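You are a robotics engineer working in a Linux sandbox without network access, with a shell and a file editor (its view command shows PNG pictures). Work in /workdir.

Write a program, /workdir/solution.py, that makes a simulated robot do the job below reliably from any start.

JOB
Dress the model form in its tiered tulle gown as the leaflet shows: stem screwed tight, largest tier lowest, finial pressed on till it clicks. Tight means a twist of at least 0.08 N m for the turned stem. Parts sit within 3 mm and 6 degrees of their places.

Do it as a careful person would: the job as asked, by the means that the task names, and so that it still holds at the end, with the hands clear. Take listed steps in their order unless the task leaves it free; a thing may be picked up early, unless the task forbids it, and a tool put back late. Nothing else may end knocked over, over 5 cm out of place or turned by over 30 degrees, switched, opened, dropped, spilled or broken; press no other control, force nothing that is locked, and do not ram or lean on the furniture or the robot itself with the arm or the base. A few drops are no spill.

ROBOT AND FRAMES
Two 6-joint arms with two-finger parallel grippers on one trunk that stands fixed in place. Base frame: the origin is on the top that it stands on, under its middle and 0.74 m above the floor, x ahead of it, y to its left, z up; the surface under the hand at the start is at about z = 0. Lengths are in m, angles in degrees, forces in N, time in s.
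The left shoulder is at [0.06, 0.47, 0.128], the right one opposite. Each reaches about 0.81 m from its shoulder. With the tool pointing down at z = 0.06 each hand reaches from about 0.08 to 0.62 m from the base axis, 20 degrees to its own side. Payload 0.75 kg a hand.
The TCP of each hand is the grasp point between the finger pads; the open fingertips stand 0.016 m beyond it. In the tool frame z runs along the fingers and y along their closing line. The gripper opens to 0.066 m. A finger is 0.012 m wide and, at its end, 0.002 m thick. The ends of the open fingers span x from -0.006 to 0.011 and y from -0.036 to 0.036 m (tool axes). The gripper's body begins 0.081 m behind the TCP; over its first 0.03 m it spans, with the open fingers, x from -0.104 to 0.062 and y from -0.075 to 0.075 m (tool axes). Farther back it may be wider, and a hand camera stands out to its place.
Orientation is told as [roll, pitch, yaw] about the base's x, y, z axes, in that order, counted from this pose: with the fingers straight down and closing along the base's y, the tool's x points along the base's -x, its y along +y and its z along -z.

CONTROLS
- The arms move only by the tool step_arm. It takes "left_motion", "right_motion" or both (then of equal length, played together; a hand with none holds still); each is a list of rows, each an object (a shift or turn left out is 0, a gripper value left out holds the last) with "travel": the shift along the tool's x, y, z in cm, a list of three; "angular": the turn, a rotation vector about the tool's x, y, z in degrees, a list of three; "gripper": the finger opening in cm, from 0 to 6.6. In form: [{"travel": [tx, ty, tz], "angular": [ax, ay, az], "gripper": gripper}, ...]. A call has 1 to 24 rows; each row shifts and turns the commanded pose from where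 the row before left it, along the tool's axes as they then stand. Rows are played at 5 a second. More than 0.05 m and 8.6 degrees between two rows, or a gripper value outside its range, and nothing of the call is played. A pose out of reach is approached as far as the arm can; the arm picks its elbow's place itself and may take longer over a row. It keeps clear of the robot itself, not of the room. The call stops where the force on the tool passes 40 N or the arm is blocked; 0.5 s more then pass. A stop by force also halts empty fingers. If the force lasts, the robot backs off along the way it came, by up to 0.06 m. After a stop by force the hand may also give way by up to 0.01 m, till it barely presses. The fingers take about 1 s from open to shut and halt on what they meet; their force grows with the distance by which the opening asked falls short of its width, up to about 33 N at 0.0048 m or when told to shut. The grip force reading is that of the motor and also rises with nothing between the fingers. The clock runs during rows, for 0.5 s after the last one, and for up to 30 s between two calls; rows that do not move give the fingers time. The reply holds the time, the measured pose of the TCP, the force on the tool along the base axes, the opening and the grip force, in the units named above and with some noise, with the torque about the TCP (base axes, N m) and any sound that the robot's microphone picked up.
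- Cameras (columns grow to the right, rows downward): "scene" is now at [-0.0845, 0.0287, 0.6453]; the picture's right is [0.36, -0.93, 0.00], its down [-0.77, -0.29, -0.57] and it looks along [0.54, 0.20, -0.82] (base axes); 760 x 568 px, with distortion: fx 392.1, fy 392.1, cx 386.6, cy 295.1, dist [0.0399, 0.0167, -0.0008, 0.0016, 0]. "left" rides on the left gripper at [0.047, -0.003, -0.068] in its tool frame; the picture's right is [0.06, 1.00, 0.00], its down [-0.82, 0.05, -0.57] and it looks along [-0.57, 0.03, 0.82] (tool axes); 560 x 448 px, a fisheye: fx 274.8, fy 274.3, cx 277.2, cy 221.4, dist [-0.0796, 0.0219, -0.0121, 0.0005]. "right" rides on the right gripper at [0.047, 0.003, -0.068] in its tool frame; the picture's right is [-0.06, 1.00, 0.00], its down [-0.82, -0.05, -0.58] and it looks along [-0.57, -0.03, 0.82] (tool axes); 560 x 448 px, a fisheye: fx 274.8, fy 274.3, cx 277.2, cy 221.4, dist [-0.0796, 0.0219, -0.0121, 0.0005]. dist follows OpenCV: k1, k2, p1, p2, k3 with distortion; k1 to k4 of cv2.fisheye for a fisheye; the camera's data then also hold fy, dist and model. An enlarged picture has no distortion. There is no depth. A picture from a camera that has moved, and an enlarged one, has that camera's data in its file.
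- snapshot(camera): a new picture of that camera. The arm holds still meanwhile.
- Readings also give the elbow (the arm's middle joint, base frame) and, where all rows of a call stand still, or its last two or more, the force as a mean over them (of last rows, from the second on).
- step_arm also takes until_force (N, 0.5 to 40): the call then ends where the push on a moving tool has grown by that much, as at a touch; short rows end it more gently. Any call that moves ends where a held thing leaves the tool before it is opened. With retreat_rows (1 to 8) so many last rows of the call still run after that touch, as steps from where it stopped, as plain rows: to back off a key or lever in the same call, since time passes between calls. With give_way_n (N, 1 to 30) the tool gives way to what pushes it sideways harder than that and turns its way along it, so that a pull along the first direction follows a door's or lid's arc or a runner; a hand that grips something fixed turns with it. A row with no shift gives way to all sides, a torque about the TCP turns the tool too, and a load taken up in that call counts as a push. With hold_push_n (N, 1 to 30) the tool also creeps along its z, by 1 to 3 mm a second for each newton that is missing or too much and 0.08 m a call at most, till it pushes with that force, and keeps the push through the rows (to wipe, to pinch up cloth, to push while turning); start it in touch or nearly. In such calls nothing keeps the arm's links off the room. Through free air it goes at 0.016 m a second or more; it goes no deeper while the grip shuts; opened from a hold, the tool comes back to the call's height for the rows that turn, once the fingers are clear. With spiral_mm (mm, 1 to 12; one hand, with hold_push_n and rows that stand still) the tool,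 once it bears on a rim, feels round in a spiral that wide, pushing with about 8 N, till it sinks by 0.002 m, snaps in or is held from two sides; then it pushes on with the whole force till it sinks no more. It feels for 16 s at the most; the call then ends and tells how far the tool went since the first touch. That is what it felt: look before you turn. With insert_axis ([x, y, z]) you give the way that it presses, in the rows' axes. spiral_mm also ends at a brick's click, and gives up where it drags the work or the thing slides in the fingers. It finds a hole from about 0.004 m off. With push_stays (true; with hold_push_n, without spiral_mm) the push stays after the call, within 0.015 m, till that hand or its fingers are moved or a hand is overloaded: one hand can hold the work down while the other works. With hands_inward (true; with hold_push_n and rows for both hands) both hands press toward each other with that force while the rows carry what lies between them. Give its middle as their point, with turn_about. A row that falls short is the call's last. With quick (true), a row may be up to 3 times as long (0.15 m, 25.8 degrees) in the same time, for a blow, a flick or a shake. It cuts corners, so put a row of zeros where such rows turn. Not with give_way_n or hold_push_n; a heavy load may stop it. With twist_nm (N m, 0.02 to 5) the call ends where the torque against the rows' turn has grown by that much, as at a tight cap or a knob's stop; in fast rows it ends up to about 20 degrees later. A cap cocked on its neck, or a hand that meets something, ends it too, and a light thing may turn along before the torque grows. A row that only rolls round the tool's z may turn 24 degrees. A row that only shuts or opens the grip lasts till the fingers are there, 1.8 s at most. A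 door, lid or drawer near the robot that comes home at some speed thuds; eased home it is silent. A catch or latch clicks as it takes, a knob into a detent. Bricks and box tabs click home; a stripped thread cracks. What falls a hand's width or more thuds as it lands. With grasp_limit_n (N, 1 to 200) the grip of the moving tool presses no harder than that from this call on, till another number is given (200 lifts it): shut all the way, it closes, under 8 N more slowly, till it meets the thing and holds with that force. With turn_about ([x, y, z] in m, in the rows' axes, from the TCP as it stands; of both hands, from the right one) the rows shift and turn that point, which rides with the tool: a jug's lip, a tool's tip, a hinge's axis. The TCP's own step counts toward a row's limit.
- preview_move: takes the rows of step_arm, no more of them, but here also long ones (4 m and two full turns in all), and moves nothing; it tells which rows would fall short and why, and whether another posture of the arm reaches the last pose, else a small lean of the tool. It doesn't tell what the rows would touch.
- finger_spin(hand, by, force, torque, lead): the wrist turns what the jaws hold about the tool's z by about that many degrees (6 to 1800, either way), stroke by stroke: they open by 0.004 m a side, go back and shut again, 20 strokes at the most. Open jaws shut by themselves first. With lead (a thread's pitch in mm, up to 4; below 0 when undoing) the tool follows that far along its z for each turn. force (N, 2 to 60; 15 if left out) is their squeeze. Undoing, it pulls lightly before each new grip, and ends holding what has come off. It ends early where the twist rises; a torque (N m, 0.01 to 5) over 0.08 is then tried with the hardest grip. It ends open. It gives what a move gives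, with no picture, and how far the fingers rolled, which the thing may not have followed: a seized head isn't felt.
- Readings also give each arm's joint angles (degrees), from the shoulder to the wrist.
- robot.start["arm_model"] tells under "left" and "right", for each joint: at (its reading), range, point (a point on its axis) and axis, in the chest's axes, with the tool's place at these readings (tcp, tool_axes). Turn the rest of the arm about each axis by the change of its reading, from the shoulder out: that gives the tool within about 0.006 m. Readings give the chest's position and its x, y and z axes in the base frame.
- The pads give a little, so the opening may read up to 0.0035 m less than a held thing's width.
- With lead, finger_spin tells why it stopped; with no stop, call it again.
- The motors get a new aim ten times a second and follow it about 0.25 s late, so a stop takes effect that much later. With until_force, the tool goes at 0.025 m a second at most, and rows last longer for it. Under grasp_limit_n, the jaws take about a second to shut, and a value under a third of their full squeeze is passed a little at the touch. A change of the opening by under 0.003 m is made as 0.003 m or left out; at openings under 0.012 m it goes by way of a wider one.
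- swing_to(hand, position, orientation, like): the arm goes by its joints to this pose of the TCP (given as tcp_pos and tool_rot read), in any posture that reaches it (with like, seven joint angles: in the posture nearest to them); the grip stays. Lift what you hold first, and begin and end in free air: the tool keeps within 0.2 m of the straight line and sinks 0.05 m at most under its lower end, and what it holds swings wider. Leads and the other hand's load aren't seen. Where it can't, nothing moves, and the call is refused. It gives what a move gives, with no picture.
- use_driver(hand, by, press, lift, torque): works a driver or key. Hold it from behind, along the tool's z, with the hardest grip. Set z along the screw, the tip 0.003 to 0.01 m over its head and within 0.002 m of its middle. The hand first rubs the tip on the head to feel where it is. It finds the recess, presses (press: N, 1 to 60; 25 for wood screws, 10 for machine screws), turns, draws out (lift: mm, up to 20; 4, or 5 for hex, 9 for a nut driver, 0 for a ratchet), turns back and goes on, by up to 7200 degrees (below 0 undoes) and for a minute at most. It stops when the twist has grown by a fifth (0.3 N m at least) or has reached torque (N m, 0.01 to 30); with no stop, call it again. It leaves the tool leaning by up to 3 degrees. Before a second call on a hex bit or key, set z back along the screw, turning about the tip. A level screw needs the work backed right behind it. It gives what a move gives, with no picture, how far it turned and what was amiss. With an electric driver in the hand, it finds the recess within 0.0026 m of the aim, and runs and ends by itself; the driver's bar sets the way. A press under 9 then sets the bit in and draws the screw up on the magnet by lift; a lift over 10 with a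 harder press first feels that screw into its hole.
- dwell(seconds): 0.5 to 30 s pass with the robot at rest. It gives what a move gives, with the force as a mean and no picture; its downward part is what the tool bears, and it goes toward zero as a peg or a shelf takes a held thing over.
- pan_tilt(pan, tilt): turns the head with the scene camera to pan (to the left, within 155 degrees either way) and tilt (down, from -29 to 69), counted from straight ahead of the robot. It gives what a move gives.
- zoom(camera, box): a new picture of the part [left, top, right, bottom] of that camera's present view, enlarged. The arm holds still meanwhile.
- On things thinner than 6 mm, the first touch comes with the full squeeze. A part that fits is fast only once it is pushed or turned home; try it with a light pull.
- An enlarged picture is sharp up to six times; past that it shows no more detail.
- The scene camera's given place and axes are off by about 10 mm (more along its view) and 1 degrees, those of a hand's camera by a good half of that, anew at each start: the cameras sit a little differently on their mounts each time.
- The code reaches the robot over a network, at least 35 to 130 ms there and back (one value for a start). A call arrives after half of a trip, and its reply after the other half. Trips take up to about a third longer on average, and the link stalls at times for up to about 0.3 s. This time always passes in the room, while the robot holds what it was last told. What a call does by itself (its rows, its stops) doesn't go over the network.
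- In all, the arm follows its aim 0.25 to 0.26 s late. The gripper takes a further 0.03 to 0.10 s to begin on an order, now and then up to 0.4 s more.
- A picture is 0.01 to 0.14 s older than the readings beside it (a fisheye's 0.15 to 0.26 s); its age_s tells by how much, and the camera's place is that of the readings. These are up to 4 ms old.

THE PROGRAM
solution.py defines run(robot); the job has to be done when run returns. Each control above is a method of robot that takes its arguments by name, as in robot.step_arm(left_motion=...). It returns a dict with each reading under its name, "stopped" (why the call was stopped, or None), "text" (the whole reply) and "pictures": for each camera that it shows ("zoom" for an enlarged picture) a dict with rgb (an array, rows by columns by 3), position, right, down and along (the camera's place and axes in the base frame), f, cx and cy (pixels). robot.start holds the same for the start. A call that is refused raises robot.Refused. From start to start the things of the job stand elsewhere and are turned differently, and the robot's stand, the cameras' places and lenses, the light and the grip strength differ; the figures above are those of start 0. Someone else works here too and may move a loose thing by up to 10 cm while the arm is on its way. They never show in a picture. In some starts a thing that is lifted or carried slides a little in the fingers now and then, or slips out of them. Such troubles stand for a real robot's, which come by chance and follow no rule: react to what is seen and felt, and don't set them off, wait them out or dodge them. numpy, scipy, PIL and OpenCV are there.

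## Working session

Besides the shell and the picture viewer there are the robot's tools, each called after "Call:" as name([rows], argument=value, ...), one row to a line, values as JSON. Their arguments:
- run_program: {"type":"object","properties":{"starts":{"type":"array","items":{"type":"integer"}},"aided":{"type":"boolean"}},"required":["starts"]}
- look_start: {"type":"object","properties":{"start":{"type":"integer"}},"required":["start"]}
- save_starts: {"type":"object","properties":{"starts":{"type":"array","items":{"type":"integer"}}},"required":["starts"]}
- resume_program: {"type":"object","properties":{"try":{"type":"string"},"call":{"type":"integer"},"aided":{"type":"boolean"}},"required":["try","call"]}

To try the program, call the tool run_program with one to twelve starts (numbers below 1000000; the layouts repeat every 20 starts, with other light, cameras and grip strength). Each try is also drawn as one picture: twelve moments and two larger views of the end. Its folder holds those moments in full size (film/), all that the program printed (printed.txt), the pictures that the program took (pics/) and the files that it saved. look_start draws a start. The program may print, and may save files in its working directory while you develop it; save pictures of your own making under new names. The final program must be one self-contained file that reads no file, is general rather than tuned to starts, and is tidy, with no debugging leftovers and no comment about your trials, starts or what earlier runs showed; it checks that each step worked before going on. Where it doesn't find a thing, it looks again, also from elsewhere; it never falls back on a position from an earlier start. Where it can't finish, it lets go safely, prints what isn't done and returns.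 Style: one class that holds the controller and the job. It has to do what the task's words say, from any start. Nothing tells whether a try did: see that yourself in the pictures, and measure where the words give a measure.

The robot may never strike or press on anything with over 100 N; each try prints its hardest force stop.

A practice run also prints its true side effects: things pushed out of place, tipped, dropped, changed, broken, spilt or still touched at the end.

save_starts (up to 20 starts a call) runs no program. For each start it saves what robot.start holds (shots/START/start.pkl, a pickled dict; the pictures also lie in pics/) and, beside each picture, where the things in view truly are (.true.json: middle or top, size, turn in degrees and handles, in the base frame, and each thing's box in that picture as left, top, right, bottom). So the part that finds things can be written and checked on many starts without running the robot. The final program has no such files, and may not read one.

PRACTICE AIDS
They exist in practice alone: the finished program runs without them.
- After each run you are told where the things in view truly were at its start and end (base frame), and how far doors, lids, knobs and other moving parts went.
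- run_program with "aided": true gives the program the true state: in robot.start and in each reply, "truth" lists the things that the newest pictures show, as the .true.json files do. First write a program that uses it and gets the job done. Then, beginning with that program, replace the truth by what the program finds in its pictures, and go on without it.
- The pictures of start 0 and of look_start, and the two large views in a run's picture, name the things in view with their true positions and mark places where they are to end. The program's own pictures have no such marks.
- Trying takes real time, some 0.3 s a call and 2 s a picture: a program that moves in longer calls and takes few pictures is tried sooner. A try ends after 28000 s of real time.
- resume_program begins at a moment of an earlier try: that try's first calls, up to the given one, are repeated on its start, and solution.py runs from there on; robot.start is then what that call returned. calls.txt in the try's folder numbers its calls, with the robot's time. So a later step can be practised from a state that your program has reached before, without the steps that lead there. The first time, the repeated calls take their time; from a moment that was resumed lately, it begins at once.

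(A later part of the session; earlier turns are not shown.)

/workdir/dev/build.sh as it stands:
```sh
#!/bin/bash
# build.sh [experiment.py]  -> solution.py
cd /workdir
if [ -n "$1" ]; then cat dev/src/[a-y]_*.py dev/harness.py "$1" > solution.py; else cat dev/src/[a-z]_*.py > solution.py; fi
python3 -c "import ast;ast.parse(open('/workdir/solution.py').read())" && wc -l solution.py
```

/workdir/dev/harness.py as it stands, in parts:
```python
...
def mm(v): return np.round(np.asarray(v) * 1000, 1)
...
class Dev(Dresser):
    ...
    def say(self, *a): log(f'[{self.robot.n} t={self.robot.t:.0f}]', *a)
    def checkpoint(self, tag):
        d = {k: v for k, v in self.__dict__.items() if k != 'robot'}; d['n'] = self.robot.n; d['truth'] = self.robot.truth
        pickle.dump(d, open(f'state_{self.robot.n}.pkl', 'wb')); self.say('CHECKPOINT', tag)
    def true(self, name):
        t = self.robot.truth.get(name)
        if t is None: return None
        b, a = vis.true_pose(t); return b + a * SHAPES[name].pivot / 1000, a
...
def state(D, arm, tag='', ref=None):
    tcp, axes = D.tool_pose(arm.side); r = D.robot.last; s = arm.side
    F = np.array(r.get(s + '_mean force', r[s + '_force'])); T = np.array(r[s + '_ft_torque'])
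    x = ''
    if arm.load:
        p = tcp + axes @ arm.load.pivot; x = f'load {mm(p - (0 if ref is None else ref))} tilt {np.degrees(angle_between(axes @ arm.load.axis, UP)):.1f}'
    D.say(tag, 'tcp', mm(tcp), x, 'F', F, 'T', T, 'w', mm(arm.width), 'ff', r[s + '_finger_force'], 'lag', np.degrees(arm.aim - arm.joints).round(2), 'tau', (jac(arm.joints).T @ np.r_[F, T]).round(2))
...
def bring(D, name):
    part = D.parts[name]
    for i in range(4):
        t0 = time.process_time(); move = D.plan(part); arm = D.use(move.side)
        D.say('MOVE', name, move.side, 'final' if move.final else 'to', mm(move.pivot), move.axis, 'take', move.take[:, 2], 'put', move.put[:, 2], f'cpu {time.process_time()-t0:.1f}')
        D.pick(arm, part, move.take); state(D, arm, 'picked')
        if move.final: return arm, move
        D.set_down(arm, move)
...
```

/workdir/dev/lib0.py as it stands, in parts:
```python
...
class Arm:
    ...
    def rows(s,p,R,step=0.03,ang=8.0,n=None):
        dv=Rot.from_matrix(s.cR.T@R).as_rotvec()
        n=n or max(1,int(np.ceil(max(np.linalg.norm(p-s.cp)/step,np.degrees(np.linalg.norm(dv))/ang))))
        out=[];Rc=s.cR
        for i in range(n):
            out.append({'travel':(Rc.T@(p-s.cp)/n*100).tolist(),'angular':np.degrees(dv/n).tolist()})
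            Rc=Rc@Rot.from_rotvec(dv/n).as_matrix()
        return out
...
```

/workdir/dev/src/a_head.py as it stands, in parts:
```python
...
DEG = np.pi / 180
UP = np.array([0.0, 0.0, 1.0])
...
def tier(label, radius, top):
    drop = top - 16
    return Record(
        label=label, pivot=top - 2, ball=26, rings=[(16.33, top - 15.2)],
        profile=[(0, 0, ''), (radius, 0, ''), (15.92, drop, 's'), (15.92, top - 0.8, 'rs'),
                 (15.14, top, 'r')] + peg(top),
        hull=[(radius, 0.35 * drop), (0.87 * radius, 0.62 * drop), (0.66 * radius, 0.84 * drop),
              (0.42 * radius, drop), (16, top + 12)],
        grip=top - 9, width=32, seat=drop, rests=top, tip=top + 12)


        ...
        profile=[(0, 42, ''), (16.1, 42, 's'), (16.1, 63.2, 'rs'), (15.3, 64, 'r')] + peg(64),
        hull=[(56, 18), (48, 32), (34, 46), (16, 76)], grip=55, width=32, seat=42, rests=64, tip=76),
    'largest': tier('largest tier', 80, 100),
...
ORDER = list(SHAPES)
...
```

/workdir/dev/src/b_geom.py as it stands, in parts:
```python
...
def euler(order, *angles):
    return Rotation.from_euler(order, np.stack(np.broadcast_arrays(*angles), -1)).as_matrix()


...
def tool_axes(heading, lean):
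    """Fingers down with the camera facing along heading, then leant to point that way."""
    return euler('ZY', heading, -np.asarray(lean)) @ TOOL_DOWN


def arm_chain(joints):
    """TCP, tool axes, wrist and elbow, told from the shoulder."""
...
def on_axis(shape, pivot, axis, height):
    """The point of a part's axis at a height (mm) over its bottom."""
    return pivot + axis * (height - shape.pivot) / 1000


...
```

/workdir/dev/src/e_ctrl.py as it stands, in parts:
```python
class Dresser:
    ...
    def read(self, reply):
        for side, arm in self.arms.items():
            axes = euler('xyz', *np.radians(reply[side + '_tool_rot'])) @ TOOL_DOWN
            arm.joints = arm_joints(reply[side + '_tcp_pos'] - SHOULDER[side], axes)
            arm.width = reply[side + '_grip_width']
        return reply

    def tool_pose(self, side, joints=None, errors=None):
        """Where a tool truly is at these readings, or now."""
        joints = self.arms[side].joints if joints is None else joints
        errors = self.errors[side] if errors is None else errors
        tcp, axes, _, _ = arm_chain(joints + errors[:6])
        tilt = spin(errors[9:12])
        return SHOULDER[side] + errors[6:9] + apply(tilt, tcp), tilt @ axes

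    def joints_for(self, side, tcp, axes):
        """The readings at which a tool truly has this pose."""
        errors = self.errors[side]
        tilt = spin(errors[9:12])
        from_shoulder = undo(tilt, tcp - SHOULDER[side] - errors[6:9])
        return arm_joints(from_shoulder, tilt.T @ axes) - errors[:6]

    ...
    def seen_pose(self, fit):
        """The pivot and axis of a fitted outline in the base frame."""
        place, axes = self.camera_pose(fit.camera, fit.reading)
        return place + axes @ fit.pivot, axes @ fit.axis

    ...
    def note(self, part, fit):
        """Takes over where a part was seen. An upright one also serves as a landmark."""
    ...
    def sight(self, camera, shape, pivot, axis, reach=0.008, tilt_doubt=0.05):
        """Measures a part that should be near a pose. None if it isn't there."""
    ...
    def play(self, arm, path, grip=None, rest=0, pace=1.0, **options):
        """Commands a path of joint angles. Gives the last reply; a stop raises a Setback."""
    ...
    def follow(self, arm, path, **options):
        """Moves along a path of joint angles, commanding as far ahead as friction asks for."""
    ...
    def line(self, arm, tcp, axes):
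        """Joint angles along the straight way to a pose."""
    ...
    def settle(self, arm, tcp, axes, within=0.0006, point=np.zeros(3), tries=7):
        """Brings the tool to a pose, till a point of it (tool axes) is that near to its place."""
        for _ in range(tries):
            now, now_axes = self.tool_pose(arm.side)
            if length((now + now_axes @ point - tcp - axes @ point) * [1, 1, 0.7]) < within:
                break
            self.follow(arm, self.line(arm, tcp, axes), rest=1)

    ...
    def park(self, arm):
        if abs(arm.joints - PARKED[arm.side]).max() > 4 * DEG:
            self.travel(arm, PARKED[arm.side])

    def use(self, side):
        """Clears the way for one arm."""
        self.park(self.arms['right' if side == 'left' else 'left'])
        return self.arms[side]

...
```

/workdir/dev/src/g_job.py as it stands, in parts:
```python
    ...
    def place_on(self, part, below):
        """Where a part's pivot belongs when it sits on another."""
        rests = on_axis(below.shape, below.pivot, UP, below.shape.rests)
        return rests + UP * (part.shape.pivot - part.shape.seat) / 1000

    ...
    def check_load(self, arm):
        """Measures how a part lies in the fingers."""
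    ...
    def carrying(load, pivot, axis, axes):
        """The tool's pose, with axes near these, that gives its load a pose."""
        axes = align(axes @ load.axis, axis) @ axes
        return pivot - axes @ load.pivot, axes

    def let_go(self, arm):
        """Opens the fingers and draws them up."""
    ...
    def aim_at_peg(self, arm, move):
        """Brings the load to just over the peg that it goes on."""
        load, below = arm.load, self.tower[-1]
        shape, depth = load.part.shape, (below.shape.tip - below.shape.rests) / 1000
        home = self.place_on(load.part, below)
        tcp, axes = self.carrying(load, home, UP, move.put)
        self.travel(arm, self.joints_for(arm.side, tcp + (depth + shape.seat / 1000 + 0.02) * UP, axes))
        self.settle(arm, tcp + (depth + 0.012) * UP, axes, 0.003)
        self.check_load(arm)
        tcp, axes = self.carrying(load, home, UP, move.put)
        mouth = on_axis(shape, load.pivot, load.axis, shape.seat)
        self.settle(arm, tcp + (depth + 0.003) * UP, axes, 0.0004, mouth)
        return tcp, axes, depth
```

```bash
cd /workdir; cat runs/019_start0/dev.log | sed 's/ tau.*//; s/ lag .*//; s/ t=[0-9]*//; s/tcp \[[^]]*\]//; s/ T \[[^]]*\]//; s/ cpu.*//' | cut -c1-250 | tr -s ' ' | head -150
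```

```text
[179] pre F [-0.07 0.3 -1.99] w 44.7 ff 0.2
[180] realigned F [ 1.4 -1.4 1. ] w 44.7 ff 0.0
[289] fit left stem reach 0.008 power 0.53 at [295.3 103.5 47. ] moved [-2.2 -2. 1. ] tilt 0.1 dtilt 0.1 dist 0.121
[290] CHECKPOINT before cage
[291] MOVE cage right final [295.3 103.5 79. ] [0. 0. 1.] take [ 0.3214 0.383 -0.866 ] put [ 0.171 0.4698 -0.866 ]
[293] fit right cage reach 0.015 power 0.58 at [ 191.3 -149.1 59.9] moved [ 0. 0.1 -0. ] tilt 0.1 dtilt 0.1 dist 0.124
[294] settle 3.0 [[-1.0, 0.7, -0.3]]
[298] settle 0.8 [[2.4, 0.3, 0.2], [-0.3, -0.7, -1.0], [-0.3, -0.8, -0.2], [-0.1, -0.3, 0.4]]
[301] fit right cage reach 0.008 power 0.68 at [ 189.9 -149.9 83.3] moved [-0. 0.7 0.4] tilt 0.2 dtilt 0.3 dist 0.105
[301] picked load [ 189.9 -149.9 83.3] tilt 0.2 F [ 0.14 -0.33 -2.48] w 30.7 ff 12.0
[304] settle 3.0 [[3.6, -0.2, 1.7], [2.2, -0.6, 0.5]]
[305] fit right cage reach 0.008 power 0.61 at [297.4 102.9 103.6] moved [-0.1 -0. 0.1] tilt 0.1 dtilt 0.1 dist 0.105
[312] settle 0.4 [[0.0, 0.1, -0.8], [-1.0, -1.9, -2.1], [0.7, 1.5, 0.9], [-0.2, 0.4, 1.7], [2.0, -0.8, 1.3], [-0.1, -1.2, -5.2], [0.3, 1.1, 5.4]]
[312] above load [ 0.2 0.9 20.4] tilt 0.7 F [ 2.5 6.2 -0.5] w 30.7 ff 12.2
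[313] down load [ 0.1 -1.7 14.3] tilt 0.5 F [-1.63 -3.87 -0.37] w 30.7 ff 12.1
[314] down load [-0.6 0.1 11.9] tilt 0.3 F [ 0.16 -2.02 2.33] w 30.7 ff 13.1
[315] down load [ 0.7 1.5 11.1] tilt 0.7 F [ 0.41 -0.04 7.1 ] w 30.7 ff 12.4
[316] fit right cage reach 0.008 power 0.64 at [296.1 105.8 90. ] moved [ 0.2 0.8 -0.1] tilt 4.9 dtilt 5.6 dist 0.105
[316] seen load [ 0.8 2.3 11. ] tilt 4.9 F [ 0.41 -0.04 7.1 ] w 30.7 ff 12.4
[319] fit right cage reach 0.010 power 0.50 at [295.1 102.5 79.9] moved [ -1. -3.3 -10.1] tilt 0.2 dtilt 0.2 dist 0.126
[319] PLACED cage [-0.1 -1.1 1. ] {'name': 'hoop cage', 'centre': [0.287, 0.108, 0.058], 'size': [0.112, 0.112, 0.076], 'yaw': 124.0, 'tilt': 0, 'foot_top_z': [0.02, 0.096], 'n': 319} rests z below 61.0 base z 20.0
[320] CHECKPOINT before largest
[321] MOVE largest left final [295.2 102.5 98. ] [0. 0. 1.] take [ 0.1736 0. -0.9848] put [ 0.0868 -0.1504 -0.9848]
[323] fit left largest reach 0.015 power 0.54 at [404. 471.1 96.9] moved [-0.2 -0.1 -1.2] tilt 0.6 dtilt 0.6 dist 0.125
[324] settle 3.0 [[0.6, 1.1, 1.0]]
[326] settle 0.8 [[-0.8, 0.8, 1.5], [0.3, 0.3, -0.3]]
[329] fit left largest reach 0.008 power 0.63 at [403.2 471.2 120.4] moved [ 0.4 -0.3 0.6] tilt 0.6 dtilt 0.1 dist 0.088
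[329] picked load [403.2 471.2 120.4] tilt 0.6 F [ 0.14 -0.07 -2.59] w 30.7 ff 12.4
[332] settle 3.0 [[-1.3, -1.5, -3.5], [-0.2, 1.7, 0.5]]
[333] fit left largest reach 0.008 power 0.63 at [295.2 104.2 122.4] moved [-0.1 0.3 -0.1] tilt 0.2 dtilt 0.1 dist 0.088
[340] settle 0.4 [[1.3, -1.0, 1.7], [-0.7, -0.0, -0.6], [0.0, 0.3, -0.5], [-0.4, 0.0, -1.8], [-0.3, -0.5, -1.6], [-0.0, 0.5, 1.1], [-0.1, -0.5, -2.3]]
[340] above load [-0. -0.6 12.7] tilt 0.3 F [0.5 0.3 1. ] w 30.7 ff 16.2
[341] down load [ 0.3 -0.9 11. ] tilt 0.1 F [ 1.24 -2.08 0.76] w 30.7 ff 16.6
[342] down load [ 0.2 -0.6 9.4] tilt 0.2 F [ 0.51 -1.04 1.17] w 30.7 ff 16.4
[343] down load [-0. -0.1 7.7] tilt 0.1 F [-0.03 -0.76 1.46] w 30.7 ff 15.9
[344] down load [-0.1 0.5 6.2] tilt 0.1 F [ 0.04 -0.04 2.89] w 30.7 ff 15.9
[345] down load [0.1 0.1 6.2] tilt 0.2 F [-0.68 1.26 7.67] w 30.7 ff 16.3
[346] fit left largest reach 0.008 power 0.62 at [295.7 102.4 104.2] moved [-0. 0. 0.1] tilt 1.1 dtilt 1.3 dist 0.088
[346] seen load [0.1 0.1 6.3] tilt 1.1 F [-0.68 1.26 7.67] w 30.7 ff 16.3
[349] fit left largest reach 0.010 power 0.58 at [295.3 102.7 103.7] moved [-0.4 0.3 -0.6] tilt 0.4 dtilt 0.4 dist 0.113
[349] PLACED largest [-0.3 0.4 5.7] {'name': 'largest tulle tier', 'centre': [0.286, 0.108, 0.062], 'size': [0.16, 0.16, 0.112], 'yaw': 159.0, 'tilt': 0, 'foot_top_z': [0.006, 0.118], 'n': 349} rests z below 84.0 base z 5.7
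[350] CHECKPOINT before large
[350] MOVE large left final [295.3 102.7 119.7] [0. 0. 1.] take [ 0.171 -0.0302 -0.9848] put [ 0.0868 -0.1504 -0.9848]
[352] fit left large reach 0.015 power 0.55 at [452.4 227.1 77.7] moved [ 0.2 -0.3 -0.3] tilt 0.4 dtilt 0.4 dist 0.123
[353] settle 3.0 [[0.2, 0.7, 0.8]]
[355] settle 0.8 [[0.7, 0.4, 0.7], [-0.1, 0.1, -1.0]]
[358] fit left large reach 0.008 power 0.60 at [450.6 227.3 103.8] moved [-0.1 0.1 -0. ] tilt 0.2 dtilt 0.0 dist 0.088
[358] picked load [450.6 227.3 103.8] tilt 0.2 F [ 0.09 -0.02 -1.9 ] w 30.9 ff 12.5
[360] settle 3.0 [[0.8, -1.5, -1.1]]
[361] fit left large reach 0.008 power 0.65 at [296.1 101.6 143. ] moved [-0.1 0.3 0.4] tilt 0.3 dtilt 0.1 dist 0.088
[368] settle 0.4 [[-0.6, -0.5, -1.2], [-2.1, 0.5, -0.5], [0.2, -0.5, 0.1], [0.5, -0.3, 0.9], [-0.3, 0.9, 0.3], [-0.6, 0.6, 0.5], [0.6, -1.0, 1.1]]
[368] above load [ 0.6 -1. 16.1] tilt 0.1 F [-2.4 3.2 -0.5] w 30.9 ff 12.8
[369] down load [ 0.2 0.9 11.5] tilt 0.1 F [ 1.14 -1.75 0.89] w 30.9 ff 12.9
[370] down load [-0.6 0.4 10.8] tilt 0.0 F [0.13 0.49 0.68] w 30.9 ff 12.2
[371] down load [-0.4 -0.1 8.8] tilt 0.1 F [-0.06 0.2 1.1 ] w 30.9 ff 12.2
[372] down load [ 0.5 -0.9 6.8] tilt 0.0 F [ 0.26 -0.34 1.81] w 30.9 ff 12.5
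[373] down load [ 0.6 -0.5 6.3] tilt 0.4 F [ 0.57 -1.17 7.79] w 30.9 ff 13.1
[374] fit left large reach 0.008 power 0.65 at [296.1 102.3 126. ] moved [ 0.1 0.1 -0. ] tilt 0.3 dtilt 0.6 dist 0.088
[374] seen load [ 0.6 -0.5 6.3] tilt 0.3 F [ 0.57 -1.17 7.79] w 30.9 ff 13.1
[377] fit left large reach 0.010 power 0.57 at [295.7 102.1 125.7] moved [-0.3 -0.2 -0.4] tilt 0.3 dtilt 0.3 dist 0.118
[377] PLACED large [ 0.3 -0.7 6. ] {'name': 'large tulle tier', 'centre': [0.287, 0.107, 0.094], 'size': [0.15, 0.15, 0.092], 'yaw': 40.0, 'tilt': 0, 'foot_top_z': [0.048, 0.14], 'n': 377} rests z below 105.7 base z 47.7
[378] CHECKPOINT before medium
[379] MOVE medium right final [295.8 102.1 141.7] [0. 0. 1.] take [ 0.3214 0.383 -0.866 ] put [ 0.171 0.4698 -0.866 ]
[381] fit right medium reach 0.015 power 0.08 at [424.2 -76.9 71.2] moved [-4.4 8.2 6.1] tilt 2.9 dtilt 2.9 dist 0.124
Traceback (most recent call last):
 File "solution.py", line 1086, in g
 try: f(robot)
 ~^^^^^^^
 File "solution.py", line 1139, in run
 arm, move = bring(D, name); part = arm.load.part; below = D.tower[-1]
 ~~~~~^^^^^^^^^
 File "solution.py", line 1116, in bring
 D.pick(arm, part, move.take); state(D, arm, 'picked')
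 ~~~~~~^^^^^^^^^^^^^^^^^^^^^^
 File "solution.py", line 919, in pick
 raise Setback(f'the {shape.label} is not where it was')
<run_path>.Setback: the medium tier is not where it was
```

```bash
cd /workdir; cat > dev/x7.py <<'EOF'
@guard
def run(robot):
    D = Dev(robot); out = []
    for s in ('right', 'left'): D.park(D.arms[s])
    for s, p, h, l in (('left', [0.29, 0.11, 0.2], -57, 10), ('right', [0.27, 0.05, 0.18], 68, 30)):
        arm = D.use(s); q = D.joints_for(s, np.array(p), tool_axes(h * DEG, l * DEG))
        D.follow(arm, [q], rest=2); rows = []
        for sg, n in ((1, 14), (-1, 24), (1, 22)):
            for i in range(n):
                D.play(arm, [arm.aim + sg * DEG * np.array([0.05, 0.14, -0.06, 0.06, 0.06, 0.06])], rest=1); rows.append(np.degrees(np.r_[arm.aim - q, arm.joints - q]))
        out.append((np.degrees(q), np.array(rows)))
    pickle.dump(out, open('steps.pkl', 'wb'))
EOF
dev/build.sh dev/x7.py
```

```text
1140 solution.py
```

Call:
run_program(starts=[0,43])

```text
start 0: the program ran to its end; ended at 134 s after 125 calls; force stops 0; side effects: none; picture: runs/020_start0/film.png
truly, at the start (base frame, m): model form foot middle [0.288, 0.11, 0.017], turned -93.0 degrees; hoop cage middle [0.185, -0.145, 0.038], turned 103.0 degrees; largest tulle tier middle [0.391, 0.477, 0.056], turned -140.0 degrees; large tulle tier middle [0.442, 0.234, 0.046], turned 90.0 degrees; medium tulle tier middle [0.421, -0.079, 0.04], turned -79.0 degrees; small tulle tier middle [0.444, 0.072, 0.033], turned 84.0 degrees; satin sash middle [0.279, 0.29, 0.014], turned 141.0 degrees; model bodice middle [0.134, 0.168, 0.04], turned 169.0 degrees; neck ruff middle [0.18, 0.36, 0.006], turned 26.0 degrees; pearl choker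 middle [0.125, 0.066, 0.004], turned -38.0 degrees; turned stem middle [0.263, 0.007, 0.014], turned 19.0 degrees; neck finial middle [0.199, 0.258, 0.01], turned -110.0 degrees; feed block middle [0.445, -0.5, 0.027], turned -90.0 degrees; rubber buffer middle [0.295, -0.418, 0.007], turned -90.0 degrees; thumb nut middle [0.445, -0.595, 0.008], turned 90.0 degrees; fluter yoke middle [0.39, -0.325, 0.014], turned -90.0 degrees
truly, at the end (base frame, m): model form foot middle [0.288, 0.11, 0.017], turned -93.0 degrees; hoop cage middle [0.185, -0.145, 0.038], turned 103.0 degrees; largest tulle tier middle [0.391, 0.477, 0.056], turned -140.0 degrees; large tulle tier middle [0.442, 0.234, 0.046], turned 90.0 degrees; medium tulle tier middle [0.421, -0.079, 0.04], turned -79.0 degrees; small tulle tier middle [0.444, 0.072, 0.033], turned 84.0 degrees; satin sash middle [0.279, 0.29, 0.014], turned 141.0 degrees; model bodice middle [0.134, 0.168, 0.04], turned 169.0 degrees; neck ruff middle [0.18, 0.36, 0.006], turned 26.0 degrees; pearl choker middle [0.125, 0.066, 0.004], turned -38.0 degrees; turned stem middle [0.263, 0.007, 0.014], turned 19.0 degrees; neck finial middle [0.199, 0.258, 0.01], turned -110.0 degrees; chalk cartridge middle [0.395, 0.635, 0.022], turned 90.0 degrees; double bearing middle [0.295, -0.25, 0.015], turned -90.0 degrees; half bearing middle [0.22, -0.25, 0.008], turned -90.0 degrees; chalk puffer middle [0.315, 0.709, 0.022], turned -90.0 degrees

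start 43: the program ran to its end; ended at 130 s after 125 calls; force stops 0; side effects: none; picture: runs/020_start43/film.png
truly, at the start (base frame, m): model form foot middle [0.273, 0.075, 0.017], turned -2.0 degrees; hoop cage middle [0.269, -0.127, 0.038], turned -45.0 degrees; largest tulle tier middle [0.386, 0.451, 0.056], turned 89.0 degrees; large tulle tier middle [0.44, 0.255, 0.046], turned 90.0 degrees; medium tulle tier middle [0.47, -0.157, 0.04], turned 106.0 degrees; small tulle tier middle [0.413, 0.036, 0.033], turned 65.0 degrees; satin sash middle [0.189, 0.306, 0.014], turned -99.0 degrees; model bodice middle [0.247, 0.428, 0.04], turned -16.0 degrees; neck ruff middle [0.294, 0.269, 0.006], turned -112.0 degrees; pearl choker middle [0.153, 0.047, 0.004], turned -27.0 degrees; turned stem middle [0.316, 0.188, 0.014], turned -135.0 degrees; neck finial middle [0.209, 0.246, 0.01], turned -149.0 degrees; feed block middle [0.445, -0.5, 0.027], turned -90.0 degrees; rubber buffer middle [0.295, -0.418, 0.007], turned -90.0 degrees; thumb nut middle [0.445, -0.595, 0.008], turned 90.0 degrees; fluter yoke middle [0.39, -0.325, 0.014], turned -90.0 degrees
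truly, at the end (base frame, m): model form foot middle [0.273, 0.075, 0.017], turned -2.0 degrees; hoop cage middle [0.269, -0.127, 0.038], turned -45.0 degrees; largest tulle tier middle [0.386, 0.451, 0.056], turned 89.0 degrees; large tulle tier middle [0.44, 0.255, 0.046], turned 90.0 degrees; medium tulle tier middle [0.47, -0.157, 0.04], turned 106.0 degrees; small tulle tier middle [0.413, 0.036, 0.033], turned 65.0 degrees; satin sash middle [0.189, 0.306, 0.014], turned -99.0 degrees; model bodice middle [0.247, 0.428, 0.04], turned -16.0 degrees; neck ruff middle [0.294, 0.269, 0.006], turned -112.0 degrees; pearl choker middle [0.153, 0.047, 0.004], turned -27.0 degrees; turned stem middle [0.316, 0.188, 0.014], turned -135.0 degrees; neck finial middle [0.209, 0.246, 0.01], turned -149.0 degrees; chalk cartridge middle [0.395, 0.635, 0.022], turned 90.0 degrees; double bearing middle [0.295, -0.25, 0.015], turned -90.0 degrees; half bearing middle [0.22, -0.25, 0.008], turned -90.0 degrees; chalk puffer middle [0.315, 0.709, 0.022], turned -90.0 degrees
```

```bash
cd /workdir; python3 -c "import matplotlib; print(matplotlib.__version__)"; cat > /tmp/p.py <<'EOF'
import pickle,glob,numpy as np,cv2
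W=190;im=np.full((4*W,6*W,3),255,'u1');r=0
for f in sorted(glob.glob('/workdir/runs/020_*/steps.pkl')):
    for q,R in pickle.load(open(f,'rb')):
        print(q.round(0))
        for j in range(6):
            a,b=R[:,j],R[:,6+j]; span=np.ptp(a)*1.1
            P=np.c_[(a-a.min())/span*W+j*W+8,(r+1)*W-8-(b-b.min())/span*W].astype(int)
            cv2.polylines(im,[P],False,(200,200,200))
            for p in P: cv2.circle(im,tuple(p.tolist()),2,(0,0,200),-1)
            cv2.putText(im,f'j{j} span {span:.2f}',(j*W+4,r*W+12),0,0.4,(0,0,0)); cv2.rectangle(im,(j*W,r*W),(j*W+W,r*W+W),(0,0,0))
        r+=1
cv2.imwrite('/workdir/view/a.png',im)
EOF
python3 /tmp/p.py
```

```text
[-57.   7.  88.   0.  76.  -0.]
[68. 21. 76. -0. 54.  0.]
[-57.   7.  88.   0.  76.  -0.]
[68. 21. 76. -0. 54.  0.]Traceback (most recent call last):
  File "<string>", line 1, in <module>
    import matplotlib; print(matplotlib.__version__)
    ^^^^^^^^^^^^^^^^^
ModuleNotFoundError: No module named 'matplotlib'
```

View /workdir/view/a.png

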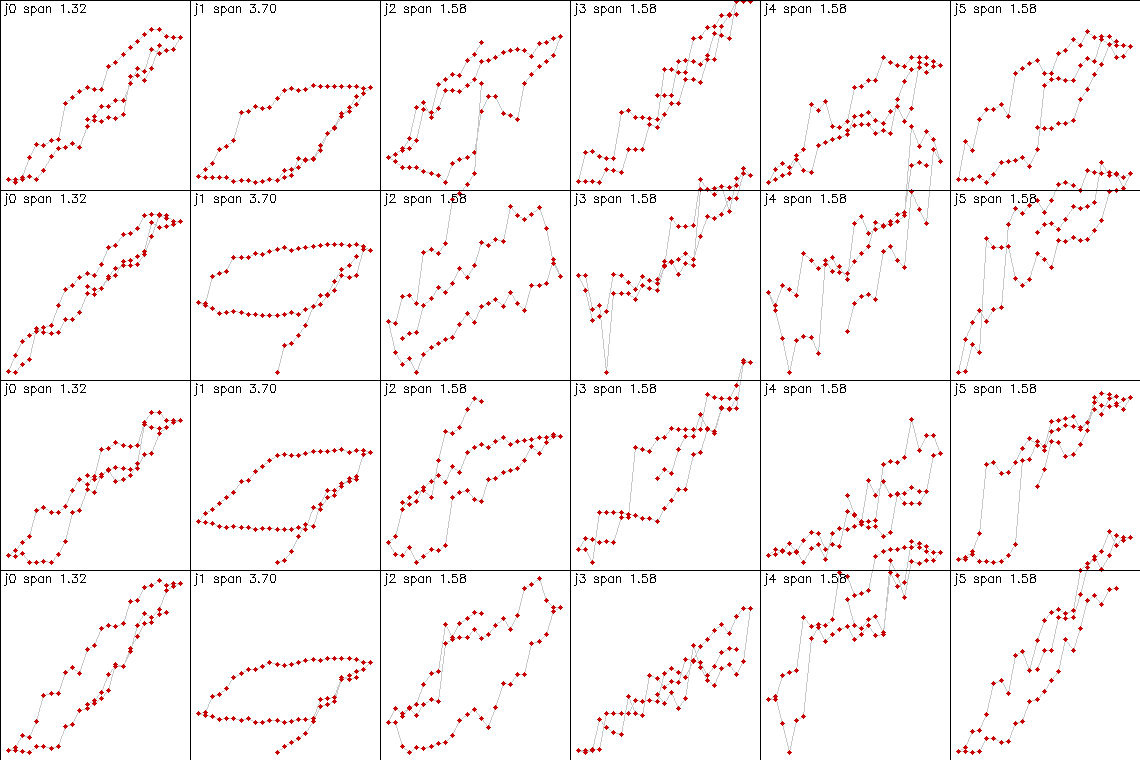

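```bash
cd /workdir; cat dev/src/[a-c]_*.py > /tmp/g.py; cat > /tmp/p.py <<'EOF'
import pickle,glob,numpy as np,cv2,sys
sys.path.insert(0,'/tmp'); from g import *
np.set_printoptions(precision=2,suppress=True,linewidth=200)
for f in sorted(glob.glob('/workdir/runs/020_*/steps.pkl'))[:1]:
    for q,R in pickle.load(open(f,'rb')):
        a=arm_chain(np.radians(q+R[:,:6]))[0]; b=arm_chain(np.radians(q+R[:,6:]))[0]
        T=euler('ZY',np.radians(q[0]),0)
        for i in range(1,len(R),1):
            if i<34: print(i,(a[i]-a[i-1])@T*1000,(b[i]-b[i-1])@T*1000, R[i,6:]-R[i-1,6:])
        print()
EOF
python3 /tmp/p.py
```

```text
1 [ 0.19  0.58 -0.74] [ 0.31 -0.08  0.1 ] [-0.01  0.06 -0.1   0.    0.04 -0.01]
2 [ 0.19  0.58 -0.74] [ 0.22 -0.02 -0.  ] [-0.    0.04 -0.06  0.    0.01 -0.  ]
3 [ 0.19  0.58 -0.74] [ 0.84  1.13 -1.7 ] [ 0.02  0.32 -0.12  0.29  0.    0.05]
4 [ 0.19  0.58 -0.74] [ 0.22 -0.02  0.2 ] [-0.   -0.03  0.01  0.   -0.08 -0.01]
5 [ 0.18  0.58 -0.74] [0.11 0.17 0.1 ] [ 0.02  0.02 -0.04 -0.    0.02  0.03]
6 [ 0.18  0.58 -0.74] [ 0.52  1.92 -1.7 ] [ 0.27  0.26 -0.04 -0.03 -0.02  0.17]
7 [ 0.18  0.58 -0.74] [ 0.22  0.34 -0.7 ] [ 0.01  0.25 -0.23  0.08  0.28  0.09]
8 [ 0.18  0.58 -0.74] [-0.51  0.32 -1.1 ] [-0.04  0.12  0.03  0.18  0.15  0.12]
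9 [ 0.18  0.58 -0.74] [ 0.96  0.57 -0.5 ] [ 0.08  0.26 -0.26 -0.01  0.1   0.09]
10 [ 0.17  0.58 -0.74] [0.25 1.14 0.  ] [ 0.16  0.05 -0.07 -0.02  0.01  0.17]
11 [ 0.17  0.58 -0.74] [ 0.26  0.78 -1.  ] [-0.04  0.14  0.    0.32 -0.04 -0.12]
12 [ 0.17  0.58 -0.74] [ 0.28  0.06 -1.3 ] [ 0.01  0.21 -0.05 -0.    0.04  0.01]
13 [ 0.17  0.58 -0.74] [ 0.15  0.61 -0.7 ] [ 0.09  0.11 -0.02 -0.01  0.01  0.09]
14 [-0.17 -0.58  0.74] [-0.  -0.   0.2] [ 0.   -0.   -0.03 -0.    0.04  0.  ]
15 [-0.17 -0.58  0.74] [0.14 0.03 0.1 ] [ 0.    0.02 -0.05 -0.    0.03  0.01]
16 [-0.17 -0.58  0.74] [ 0. -0. -0.] [ 0.05 -0.   -0.   -0.11  0.    0.08]
17 [-0.17 -0.58  0.74] [0. 0. 0.] [0. 0. 0. 0. 0. 0.]
18 [-0.18 -0.58  0.74] [ 0.34 -0.58  0.2 ] [-0.03 -0.   -0.03 -0.1  -0.07 -0.01]
19 [-0.18 -0.58  0.74] [ 0.09 -0.41  0.  ] [-0.05  0.02 -0.02 -0.01  0.    0.05]
20 [-0.18 -0.58  0.74] [-0.02 -0.58  0.1 ] [-0.04 -0.   -0.02 -0.08  0.02 -0.12]
21 [-0.18 -0.58  0.74] [ 0.09 -0.41  0.2 ] [-0.05  0.01 -0.05 -0.01  0.04  0.05]
22 [-0.18 -0.58  0.74] [-0.06 -1.39 -0.3 ] [-0.06 -0.07  0.16 -0.29 -0.18 -0.09]
23 [-0.19 -0.58  0.74] [-0.11 -0.17  0.  ] [-0.02 -0.02  0.03  0.   -0.01 -0.02]
24 [-0.19 -0.58  0.74] [ 0.11 -1.14 -0.3 ] [-0.16  0.03  0.02  0.02 -0.04 -0.17]
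25 [-0.19 -0.58  0.74] [-0.14 -0.03  0.  ] [-0.   -0.03  0.04  0.   -0.01 -0.  ]
26 [-0.19 -0.58  0.74] [-0.58 -1.29 -0.6 ] [ 0.01 -0.17  0.35 -0.41 -0.28  0.11]
27 [-0.19 -0.58  0.74] [-0.47 -0.18  0.6 ] [-0.03 -0.17  0.12  0.   -0.05 -0.03]
28 [-0.2  -0.58  0.74] [-0.08 -0.31  0.1 ] [-0.04 -0.02  0.    0.01  0.01 -0.04]
29 [-0.2  -0.58  0.74] [-0.08 -0.31  0.4 ] [-0.04  0.04 -0.14  0.01  0.2  -0.04]
30 [-0.2  -0.58  0.74] [ 0.23 -1.69  0.9 ] [-0.25 -0.1  -0.02  0.05 -0.08 -0.36]
31 [-0.2  -0.58  0.74] [-0.05 -0.08  0.3 ] [-0.   -0.02 -0.03 -0.01  0.05  0.1 ]
32 [-0.2  -0.58  0.74] [-0.52 -1.56  2.5 ] [-0.04 -0.54  0.31 -0.38 -0.37 -0.04]
33 [-0.21 -0.58  0.74] [-0.22  0.02  0.5 ] [ 0.   -0.12  0.07  0.   -0.05  0.  ]

1 [ 0.14  0.66 -1.07] [ 2.49  0.25 -0.3 ] [-0.02  0.52 -0.75  0.15  0.23  0.07]
2 [ 0.14  0.66 -1.07] [0.19 0.07 0.2 ] [ 0.01  0.03 -0.09 -0.    0.06  0.01]
3 [ 0.14  0.66 -1.07] [ 0.37  0.69 -1.1 ] [ 0.06  0.17 -0.08  0.02  0.01 -0.05]
4 [ 0.14  0.66 -1.07] [ 0.39  0.37 -1.4 ] [ 0.02  0.18 -0.04  0.05 -0.03  0.08]
5 [ 0.13  0.66 -1.07] [ 0.42  0.82 -1.8 ] [ 0.1   0.38 -0.37 -0.05  0.4   0.11]
6 [ 0.13  0.66 -1.07] [0.18 0.61 0.1 ] [ 0.01  0.04 -0.08  0.18  0.04 -0.01]
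7 [ 0.13  0.66 -1.07] [ 0.33  0.78 -1.8 ] [ 0.03  0.18  0.03  0.17 -0.11  0.01]
8 [ 0.12  0.67 -1.07] [ 0.33  0.24 -0.6 ] [ 0.03  0.09 -0.02 -0.02 -0.06  0.04]
9 [ 0.12  0.67 -1.07] [-0.19  2.08 -1.  ] [ 0.21  0.29 -0.43  0.03  0.64  0.34]
10 [ 0.12  0.67 -1.07] [ 0.19  0.07 -0.  ] [-0.03 -0.02  0.07  0.14 -0.15 -0.11]
11 [ 0.11  0.67 -1.07] [ 0.41  0.06 -0.  ] [ 0.01  0.03 -0.01 -0.01 -0.12  0.01]
12 [ 0.11  0.67 -1.07] [-0.8   0.65 -4.4 ] [ 0.01  0.5  -0.22  0.21  0.62 -0.03]
13 [ 0.11  0.67 -1.07] [0.24 0.21 0.2 ] [ 0.03 -0.01  0.02 -0.02 -0.1   0.03]
14 [-0.11 -0.67  1.07] [0.46 0.19 0.7 ] [ 0.    0.07 -0.25  0.06  0.18 -0.12]
15 [-0.11 -0.67  1.07] [ 0.22 -0.02  0.2 ] [ 0.04  0.04 -0.1  -0.14  0.07  0.12]
16 [-0.11 -0.67  1.07] [0.19 0.07 0.1 ] [ 0.01 -0.02  0.05 -0.01 -0.13  0.01]
17 [-0.12 -0.67  1.07] [-0.09 -0.04  0.1 ] [-0.01  0.04 -0.11  0.01  0.17 -0.01]
18 [-0.12 -0.67  1.07] [ 1.75 -0.05  0.2 ] [-0.01 -0.    0.15 -0.02 -0.75  0.01]
19 [-0.12 -0.67  1.07] [-0.07 -0.89 -0.2 ] [-0.09 -0.01  0.06 -0.01 -0.05  0.02]
20 [-0.13 -0.66  1.07] [-0.06 -0.13 -0.1 ] [-0.04 -0.01  0.03  0.08 -0.03 -0.17]
21 [-0.13 -0.66  1.07] [-0.09 -1.11 -0.  ] [-0.   -0.02  0.03 -0.38 -0.01  0.04]
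22 [-0.13 -0.66  1.07] [-0.11 -0.8   0.2 ] [-0.08 -0.03  0.01 -0.01  0.02  0.03]
23 [-0.14 -0.66  1.07] [ 0.17 -0.15 -0.3 ] [-0.02 -0.02  0.11  0.01 -0.2  -0.02]
24 [-0.14 -0.66  1.07] [-0.16 -0.93 -0.2 ] [-0.11 -0.03  0.09  0.06 -0.06 -0.14]
25 [-0.14 -0.66  1.07] [ 0.56 -1.93  0.2 ] [-0.08  0.05 -0.08 -0.4  -0.07 -0.1 ]
26 [-0.14 -0.66  1.07] [-0.24 -0.21 -0.4 ] [ 0.02 -0.04  0.14 -0.14 -0.1   0.1 ]
27 [-0.15 -0.66  1.07] [-0.11 -0.26  0.1 ] [-0.03 -0.03  0.02  0.02  0.   -0.04]
28 [-0.15 -0.66  1.07] [-0.57 -0.45  0.2 ] [-0.05 -0.07  0.04  0.03  0.13 -0.07]
29 [-0.15 -0.66  1.07] [ 0.45 -0.57  0.3 ] [-0.03  0.02 -0.06 -0.11 -0.06  0.04]
30 [-0.16 -0.66  1.07] [-0.39 -0.91  0.1 ] [-0.11 -0.09  0.12  0.06 -0.03 -0.13]
31 [-0.16 -0.66  1.06] [ 0.17 -1.23  0.4 ] [-0.14  0.01 -0.09  0.06  0.07 -0.69]
32 [-0.16 -0.66  1.06] [ 0.04 -0.09  0.3 ] [-0.01 -0.   -0.05  0.01  0.06 -0.02]
33 [-0.16 -0.66  1.06] [ 0.13 -1.13  1.8 ] [-0.03 -0.27  0.21 -0.31 -0.35 -0.1 ]
```

```bash
cd /workdir; tail -5 runs/019_start0/calls.txt; python3 - <<'EOF'
s=open('dev/src/a_head.py').read()
s=s.replace("seat=drop, rests=top","seat=top - 22, rests=top").replace("seat=42, rests=64","seat=40, rests=64")
open('dev/src/a_head.py','w').write(s)
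EOF
cat > dev/x6.py <<'EOF'
@guard
def run(robot):
    D = Dev(robot, '/workdir/runs/019_start0/state_378.pkl')
    for name in ORDER[5:-1]:
        try: arm, move = bring(D, name)
        except Setback as e:
            D.say(e)
            for a in D.arms.values(): D.park(a)
            D.robot.snapshot(camera='scene'); p = D.parts[name]; p.pivot = D.true(name)[0] + [0.009, -0.005, 0]; p.mark = p.fit = None
            arm, move = bring(D, name)
        part = arm.load.part; below = D.tower[-1]
        tcp, axes, depth = D.aim_at_peg(arm, move); home = D.place_on(part, below)
        state(D, arm, 'above', home)
        for i in range(16):
            z = D.tool_pose(arm.side)[0][2]
            r = D.follow(arm, D.line(arm, np.r_[tcp[:2], z - 0.003], axes), rest=2); state(D, arm, 'down', home)
            if r[arm.side + '_mean force'][2] > 5.5: break
        D.check_load(arm); state(D, arm, 'seen', home)
        D.let_go(arm); D.tower.append(part)
        fit = D.sight(arm.side, part.shape, part.pivot, UP, 0.01); D.note(part, fit)
        D.say('PLACED', name, mm(part.pivot - home), [D.robot.truth[name][k] for k in ('centre', 'tilt', 'foot_top_z')], 'rests z below', mm(on_axis(below.shape, below.pivot, UP, below.shape.rests)[2]), 'base z', mm(on_axis(part.shape, part.pivot, UP, 0)[2]))
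        D.read(D.robot.dwell(seconds=0.5)); D.checkpoint('after ' + name)
EOF
sed -i 's/self.settle(arm, tcp + (depth + 0.003) \* UP, axes, 0.0004, mouth)/self.settle(arm, tcp + (depth + 0.004) * UP, axes, 0.0008, mouth)/' dev/src/g_job.py
cat > dev/lg.sh <<'EOF'
#!/bin/bash
cat /workdir/runs/$1*/dev.log | sed 's/ tau.*//; s/ lag .*//; s/ t=[0-9]*//; s/tcp \[[^]]*\]//; s/ T \[[^]]*\]//; s/ cpu.*//; s/ dist [0-9.]*//; s/ take \[.*//' | cut -c1-250 | tr -s ' '
EOF
chmod +x dev/lg.sh; dev/build.sh dev/x6.py
```

```text
377 434.1 s zoom
378 435.2 s dwell
379 438.8 s step_arm
380 442.6 s step_arm
381 442.7 s zoom
1150 solution.py
```

Call:
resume_program(try="019_start0", call=378, aided=true)

```text
start 0: the program ran to its end; ended at 541 s after 83 calls; force stops 0; side effects: none; picture: runs/021_start0/film.png
truly, at the start (base frame, m): model form foot middle [0.288, 0.11, 0.017], turned -93.0 degrees; hoop cage middle [0.185, -0.145, 0.038], turned 103.0 degrees; largest tulle tier middle [0.391, 0.477, 0.056], turned -140.0 degrees; large tulle tier middle [0.442, 0.234, 0.046], turned 90.0 degrees; medium tulle tier middle [0.421, -0.079, 0.04], turned -79.0 degrees; small tulle tier middle [0.444, 0.072, 0.033], turned 84.0 degrees; satin sash middle [0.279, 0.29, 0.014], turned 141.0 degrees; model bodice middle [0.134, 0.168, 0.04], turned 169.0 degrees; neck ruff middle [0.18, 0.36, 0.006], turned 26.0 degrees; pearl choker middle [0.125, 0.066, 0.004], turned -38.0 degrees; turned stem middle [0.263, 0.007, 0.014], turned 19.0 degrees; neck finial middle [0.199, 0.258, 0.01], turned -110.0 degrees; feed block middle [0.445, -0.5, 0.027], turned -90.0 degrees; rubber buffer middle [0.295, -0.418, 0.007], turned -90.0 degrees; thumb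 nut middle [0.445, -0.595, 0.008], turned 90.0 degrees; fluter yoke middle [0.39, -0.325, 0.014], turned -90.0 degrees
truly, at the end (base frame, m): model form foot middle [0.287, 0.108, 0.017], turned -108.0 degrees; hoop cage middle [0.287, 0.107, 0.058], turned 123.0 degrees; largest tulle tier middle [0.287, 0.107, 0.062], turned 159.0 degrees; large tulle tier middle [0.287, 0.107, 0.094], turned 40.0 degrees; medium tulle tier middle [0.287, 0.107, 0.123], turned -60.0 degrees; small tulle tier middle [0.287, 0.106, 0.152], turned 114.0 degrees; satin sash middle [0.284, 0.112, 0.192], turned 91.0 degrees; model bodice middle [0.134, 0.168, 0.04], turned 169.0 degrees; neck ruff middle [0.18, 0.36, 0.006], turned 26.0 degrees; pearl choker middle [0.125, 0.066, 0.004], turned -38.0 degrees; turned stem middle [0.287, 0.108, 0.046], turned -61.0 degrees; neck finial middle [0.199, 0.258, 0.01], turned -110.0 degrees; rubber buffer middle [0.295, -0.418, 0.007], turned -90.0 degrees; feed block middle [0.445, -0.5, 0.027], turned -90.0 degrees; half bearing middle [0.22, -0.418, 0.008], turned -90.0 degrees; rubber buffer middle [0.295, -0.362, 0.007], turned -90.0 degrees
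48, in run
    fit = D.sight(arm.side, part.shape, part.pivot, UP, 0.01); D.note(part, fit)
                                                               ~~~~~~^^^^^^^^^^^
  File "solution.py", line 556, in note
    pivot, axis = self.seen_pose(fit)
                  ~~~~~~~~~~~~~~^^^^^
  File "solution.py", line 542, in seen_pose
    place, axes = self.camera_pose(fit.camera, fit.reading)
                                   ^^^^^^^^^^
AttributeError: 'NoneType' object has no attribute 'camera'
```

```bash
cd /workdir; dev/lg.sh 021 | grep -v "settle 3.0\|picked"
```

```text
[379] MOVE medium right final [295.8 102.1 147.7] [0. 0. 1.]
[381] fit right medium reach 0.015 power 0.08 at [423.5 -77.9 72.7] moved [-5. 7.2 7.6] tilt 4.9 dtilt 4.9
[381] the medium tier is not where it was
[383] MOVE medium right final [295.8 102.1 147.7] [0. 0. 1.]
[385] fit right medium reach 0.015 power 0.58 at [376.2 -89.8 64.8] moved [-2.8 -0.8 -0.7] tilt 0.3 dtilt 0.3
[391] settle 0.8 [[1.2, -1.2, -0.1], [-0.2, 0.7, -0.6], [0.1, -1.1, -1.7], [0.2, -0.5, -1.1], [0.2, -0.0, -0.3]]
[394] fit right medium reach 0.008 power 0.57 at [374.4 -88.7 90. ] moved [-0.8 0.9 0.4] tilt 0.3 dtilt 0.2
[399] fit right medium reach 0.008 power 0.58 at [297.5 104.4 172.6] moved [0.4 1.2 0.2] tilt 6.5 dtilt 7.1
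[401] settle 0.8 [[-1.1, 0.1, 0.2], [-0.2, -0.6, -0.1]]
[401] above load [-0.2 -0.6 15.9] tilt 0.3 F [1.4 4.2 0.4] w 31.1 ff 12.1
[402] down load [ 0.6 0.5 14.4] tilt 0.4 F [1.51 2.92 1.22] w 31.1 ff 12.4
[403] down load [ 0.8 0.7 11.9] tilt 0.2 F [-1.06 -0.65 2.11] w 31.1 ff 12.5
[404] down load [ 0. 1.3 11.6] tilt 0.3 F [0.45 0.04 5.06] w 31.1 ff 13.1
[405] down load [ 0.5 0.8 10.6] tilt 0.2 F [0.05 0.79 6.31] w 31.1 ff 12.9
[406] fit right medium reach 0.008 power 0.62 at [296.4 103.1 158.1] moved [ 0.2 0.2 -0.2] tilt 3.1 dtilt 3.3
[406] seen load [ 0.7 1. 10.4] tilt 3.1 F [0.05 0.79 6.31] w 31.1 ff 12.9
[409] fit right medium reach 0.010 power 0.66 at [295.6 100.9 148.4] moved [-0.8 -2.2 -9.7] tilt 0.1 dtilt 0.1
[409] PLACED medium [-0.1 -1.2 0.7] [[0.287, 0.107, 0.123], 0, [0.083, 0.162]] rests z below 127.7 base z 83.4
[410] CHECKPOINT after medium
[411] MOVE small left final [295.6 100.9 170.4] [0. 0. 1.]
[413] fit left small reach 0.015 power 0.58 at [452.7 65.5 51.3] moved [-0.7 -0. 0.3] tilt 0.3 dtilt 0.3
[416] settle 0.8 [[-0.5, 0.4, 0.7], [0.0, 0.1, -0.7]]
[419] fit left small reach 0.008 power 0.59 at [455.1 66.3 80.3] moved [ 1.9 -0.3 0.6] tilt 0.6 dtilt 0.3
[422] fit left small reach 0.008 power 0.69 at [293.7 99.1 195.3] moved [-0.2 -0.2 -0.6] tilt 0.7 dtilt 0.2
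[426] settle 0.8 [[0.4, 0.8, -1.4], [-2.1, -0.3, -0.9], [-1.5, -1.0, -0.2], [0.6, -0.2, 0.1]]
[426] above load [ 0.6 -0.2 16.1] tilt 0.2 F [-0.6 -1.1 -1.5] w 30.9 ff 12.1
[427] down load [ 0.2 0.7 14.3] tilt 0.2 F [ 1.52 -2.67 0.99] w 30.9 ff 12.9
[428] down load [-0.3 0.7 11.6] tilt 0.2 F [ 0.72 -0.73 0.36] w 30.9 ff 12.1
[429] down load [ 0.2 0.4 10.2] tilt 0.2 F [-0.23 0.29 2.38] w 30.9 ff 12.9
[430] down load [1.4 0. 7.4] tilt 0.3 F [0.52 0.04 5.41] w 30.9 ff 12.3
[431] down load [-0.3 -0.4 3.7] tilt 0.1 F [ 0.44 -0.28 1.49] w 30.9 ff 11.7
[432] down load [ 0.3 -0. -0.2] tilt 0.1 F [ 0.61 -0.22 2.7 ] w 30.9 ff 12.9
[433] down load [ 1.1 -1. -0.5] tilt 0.4 F [0.22 0.52 8.66] w 31.1 ff 12.5
[434] fit left small reach 0.008 power 0.70 at [296.7 99.7 170.1] moved [ 0.5 -0.3 0.1] tilt 1.1 dtilt 1.5
[434] seen load [ 1.6 -1.4 -0.4] tilt 1.1 F [0.22 0.52 8.66] w 31.1 ff 12.5
[437] fit left small reach 0.010 power 0.61 at [295.9 101.5 170.1] moved [-0.8 1.8 0. ] tilt 0.1 dtilt 0.1
[437] PLACED small [ 0.8 0.4 -0.3] [[0.287, 0.106, 0.152], 0, [0.119, 0.184]] rests z below 150.4 base z 119.1
[438] CHECKPOINT after small
[438] MOVE sash left final [295.9 101.5 186.1] [0. 0. 1.]
[440] fit left sash reach 0.015 power 0.59 at [289.9 285.7 13.8] moved [ 0.1 0.4 -0.2] tilt 0.8 dtilt 0.8
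[445] settle 0.8 [[-1.0, 0.2, 1.0], [-0.5, -1.0, -2.7], [1.5, -0.1, 0.5], [-0.1, -0.4, 0.5]]
[448] fit left sash reach 0.008 power 0.54 at [289.8 284.9 39.1] moved [ 0.9 0. -0.2] tilt 0.1 dtilt 0.5
[452] fit left sash reach 0.008 power 0.65 at [295.4 100.8 210.3] moved [-0.7 0.1 0. ] tilt 0.1 dtilt 0.3
[455] settle 0.8 [[0.2, -2.0, 3.6], [0.2, -0.7, 0.5], [-0.6, -0.2, -0.6]]
[455] above load [-0.6 -0.2 15.4] tilt 0.1 F [ 0.4 -1.5 -0.2] w 33.0 ff 12.3
[456] down load [ 0. 0.2 12.3] tilt 0.1 F [ 1.15 -1.7 1.26] w 33.0 ff 12.1
[457] down load [ 0.8 -0.9 11.1] tilt 0.5 F [ 0.18 -0.29 7.34] w 33.0 ff 12.2
[458] fit left sash reach 0.008 power 0.66 at [296.7 100.9 197.6] moved [-0.1 0.4 0.4] tilt 0.4 dtilt 0.2
[458] seen load [ 0.7 -0.5 11.4] tilt 0.4 F [ 0.18 -0.29 7.34] w 33.0 ff 12.2
[461] fit left sash reach 0.010 power 0.30 at [292.4 107.6 192.9] moved [-4.3 6.7 -4.7] tilt 12.4 dtilt 12.4
Traceback (most recent call last):
 File "solution.py", line 1086, in g
 try: f(robot)
 ~^^^^^^^
 File "solution.py", line 1148, in run
 fit = D.sight(arm.side, part.shape, part.pivot, UP, 0.01); D.note(part, fit)
 ~~~~~~^^^^^^^^^^^
 File "solution.py", line 556, in note
 pivot, axis = self.seen_pose(fit)
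 ~~~~~~~~~~~~~~^^^^^
 File "solution.py", line 542, in seen_pose
 place, axes = self.camera_pose(fit.camera, fit.reading)
 ^^^^^^^^^^
AttributeError: 'NoneType' object has no attribute 'camera'
```

```bash
cd /workdir; cat > dev/x8.py <<'EOF'
@guard
def run(robot):
    D = Dev(robot, '/workdir/runs/021_start0/state_438.pkl')
    arm, move = bring(D, 'sash'); part = arm.load.part; below = D.tower[-1]
    tcp, axes, depth = D.aim_at_peg(arm, move); rng = np.random.default_rng(0)
    D.read(D.robot.dwell(seconds=0.5)); D.checkpoint('above')
    for trial in range(16):
        D.settle(arm, tcp + (depth + 0.014) * UP, axes, 0.003, tries=1); D.follow(arm, [arm.joints], rest=2)
        D.check_load(arm); fit = D.sight('left', below.shape, below.pivot, UP, 0.005)
        pb = D.seen_pose(fit)[0] if fit else below.pivot
        home = D.place_on(part, below) + (pb - below.pivot) * [1, 1, 0]
        tcp, axes = D.carrying(arm.load, home, UP, move.put); mouth = on_axis(part.shape, arm.load.pivot, arm.load.axis, 0)
        off = np.r_[rng.uniform(-1.3, 1.3, 2), 0] / 1000
        D.settle(arm, tcp + off + (depth + 0.004) * UP, axes, 0.001, mouth, 4); rows = []
        for i in range(7):
            z = D.tool_pose(arm.side)[0][2]
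            r = D.follow(arm, D.line(arm, np.r_[(tcp + off)[:2], z - 0.002], axes), rest=2)
            t, a = D.tool_pose('left'); e = mm(t + a @ mouth - on_axis(part.shape, home, UP, 0)); F = r['left_mean force'][2]
            if e[2] < 14.5: rows.append(f'{e} {F:.1f}')
            if F > 7 or e[2] < 8: break
        D.say('TRIAL', 'IN ' if e[2] < 8.5 else 'JAM', 'below', mm(pb - below.pivot), f'{fit.power:.2f}' if fit else None, *rows)
EOF
dev/build.sh dev/x8.py
```

```text
1149 solution.py
```

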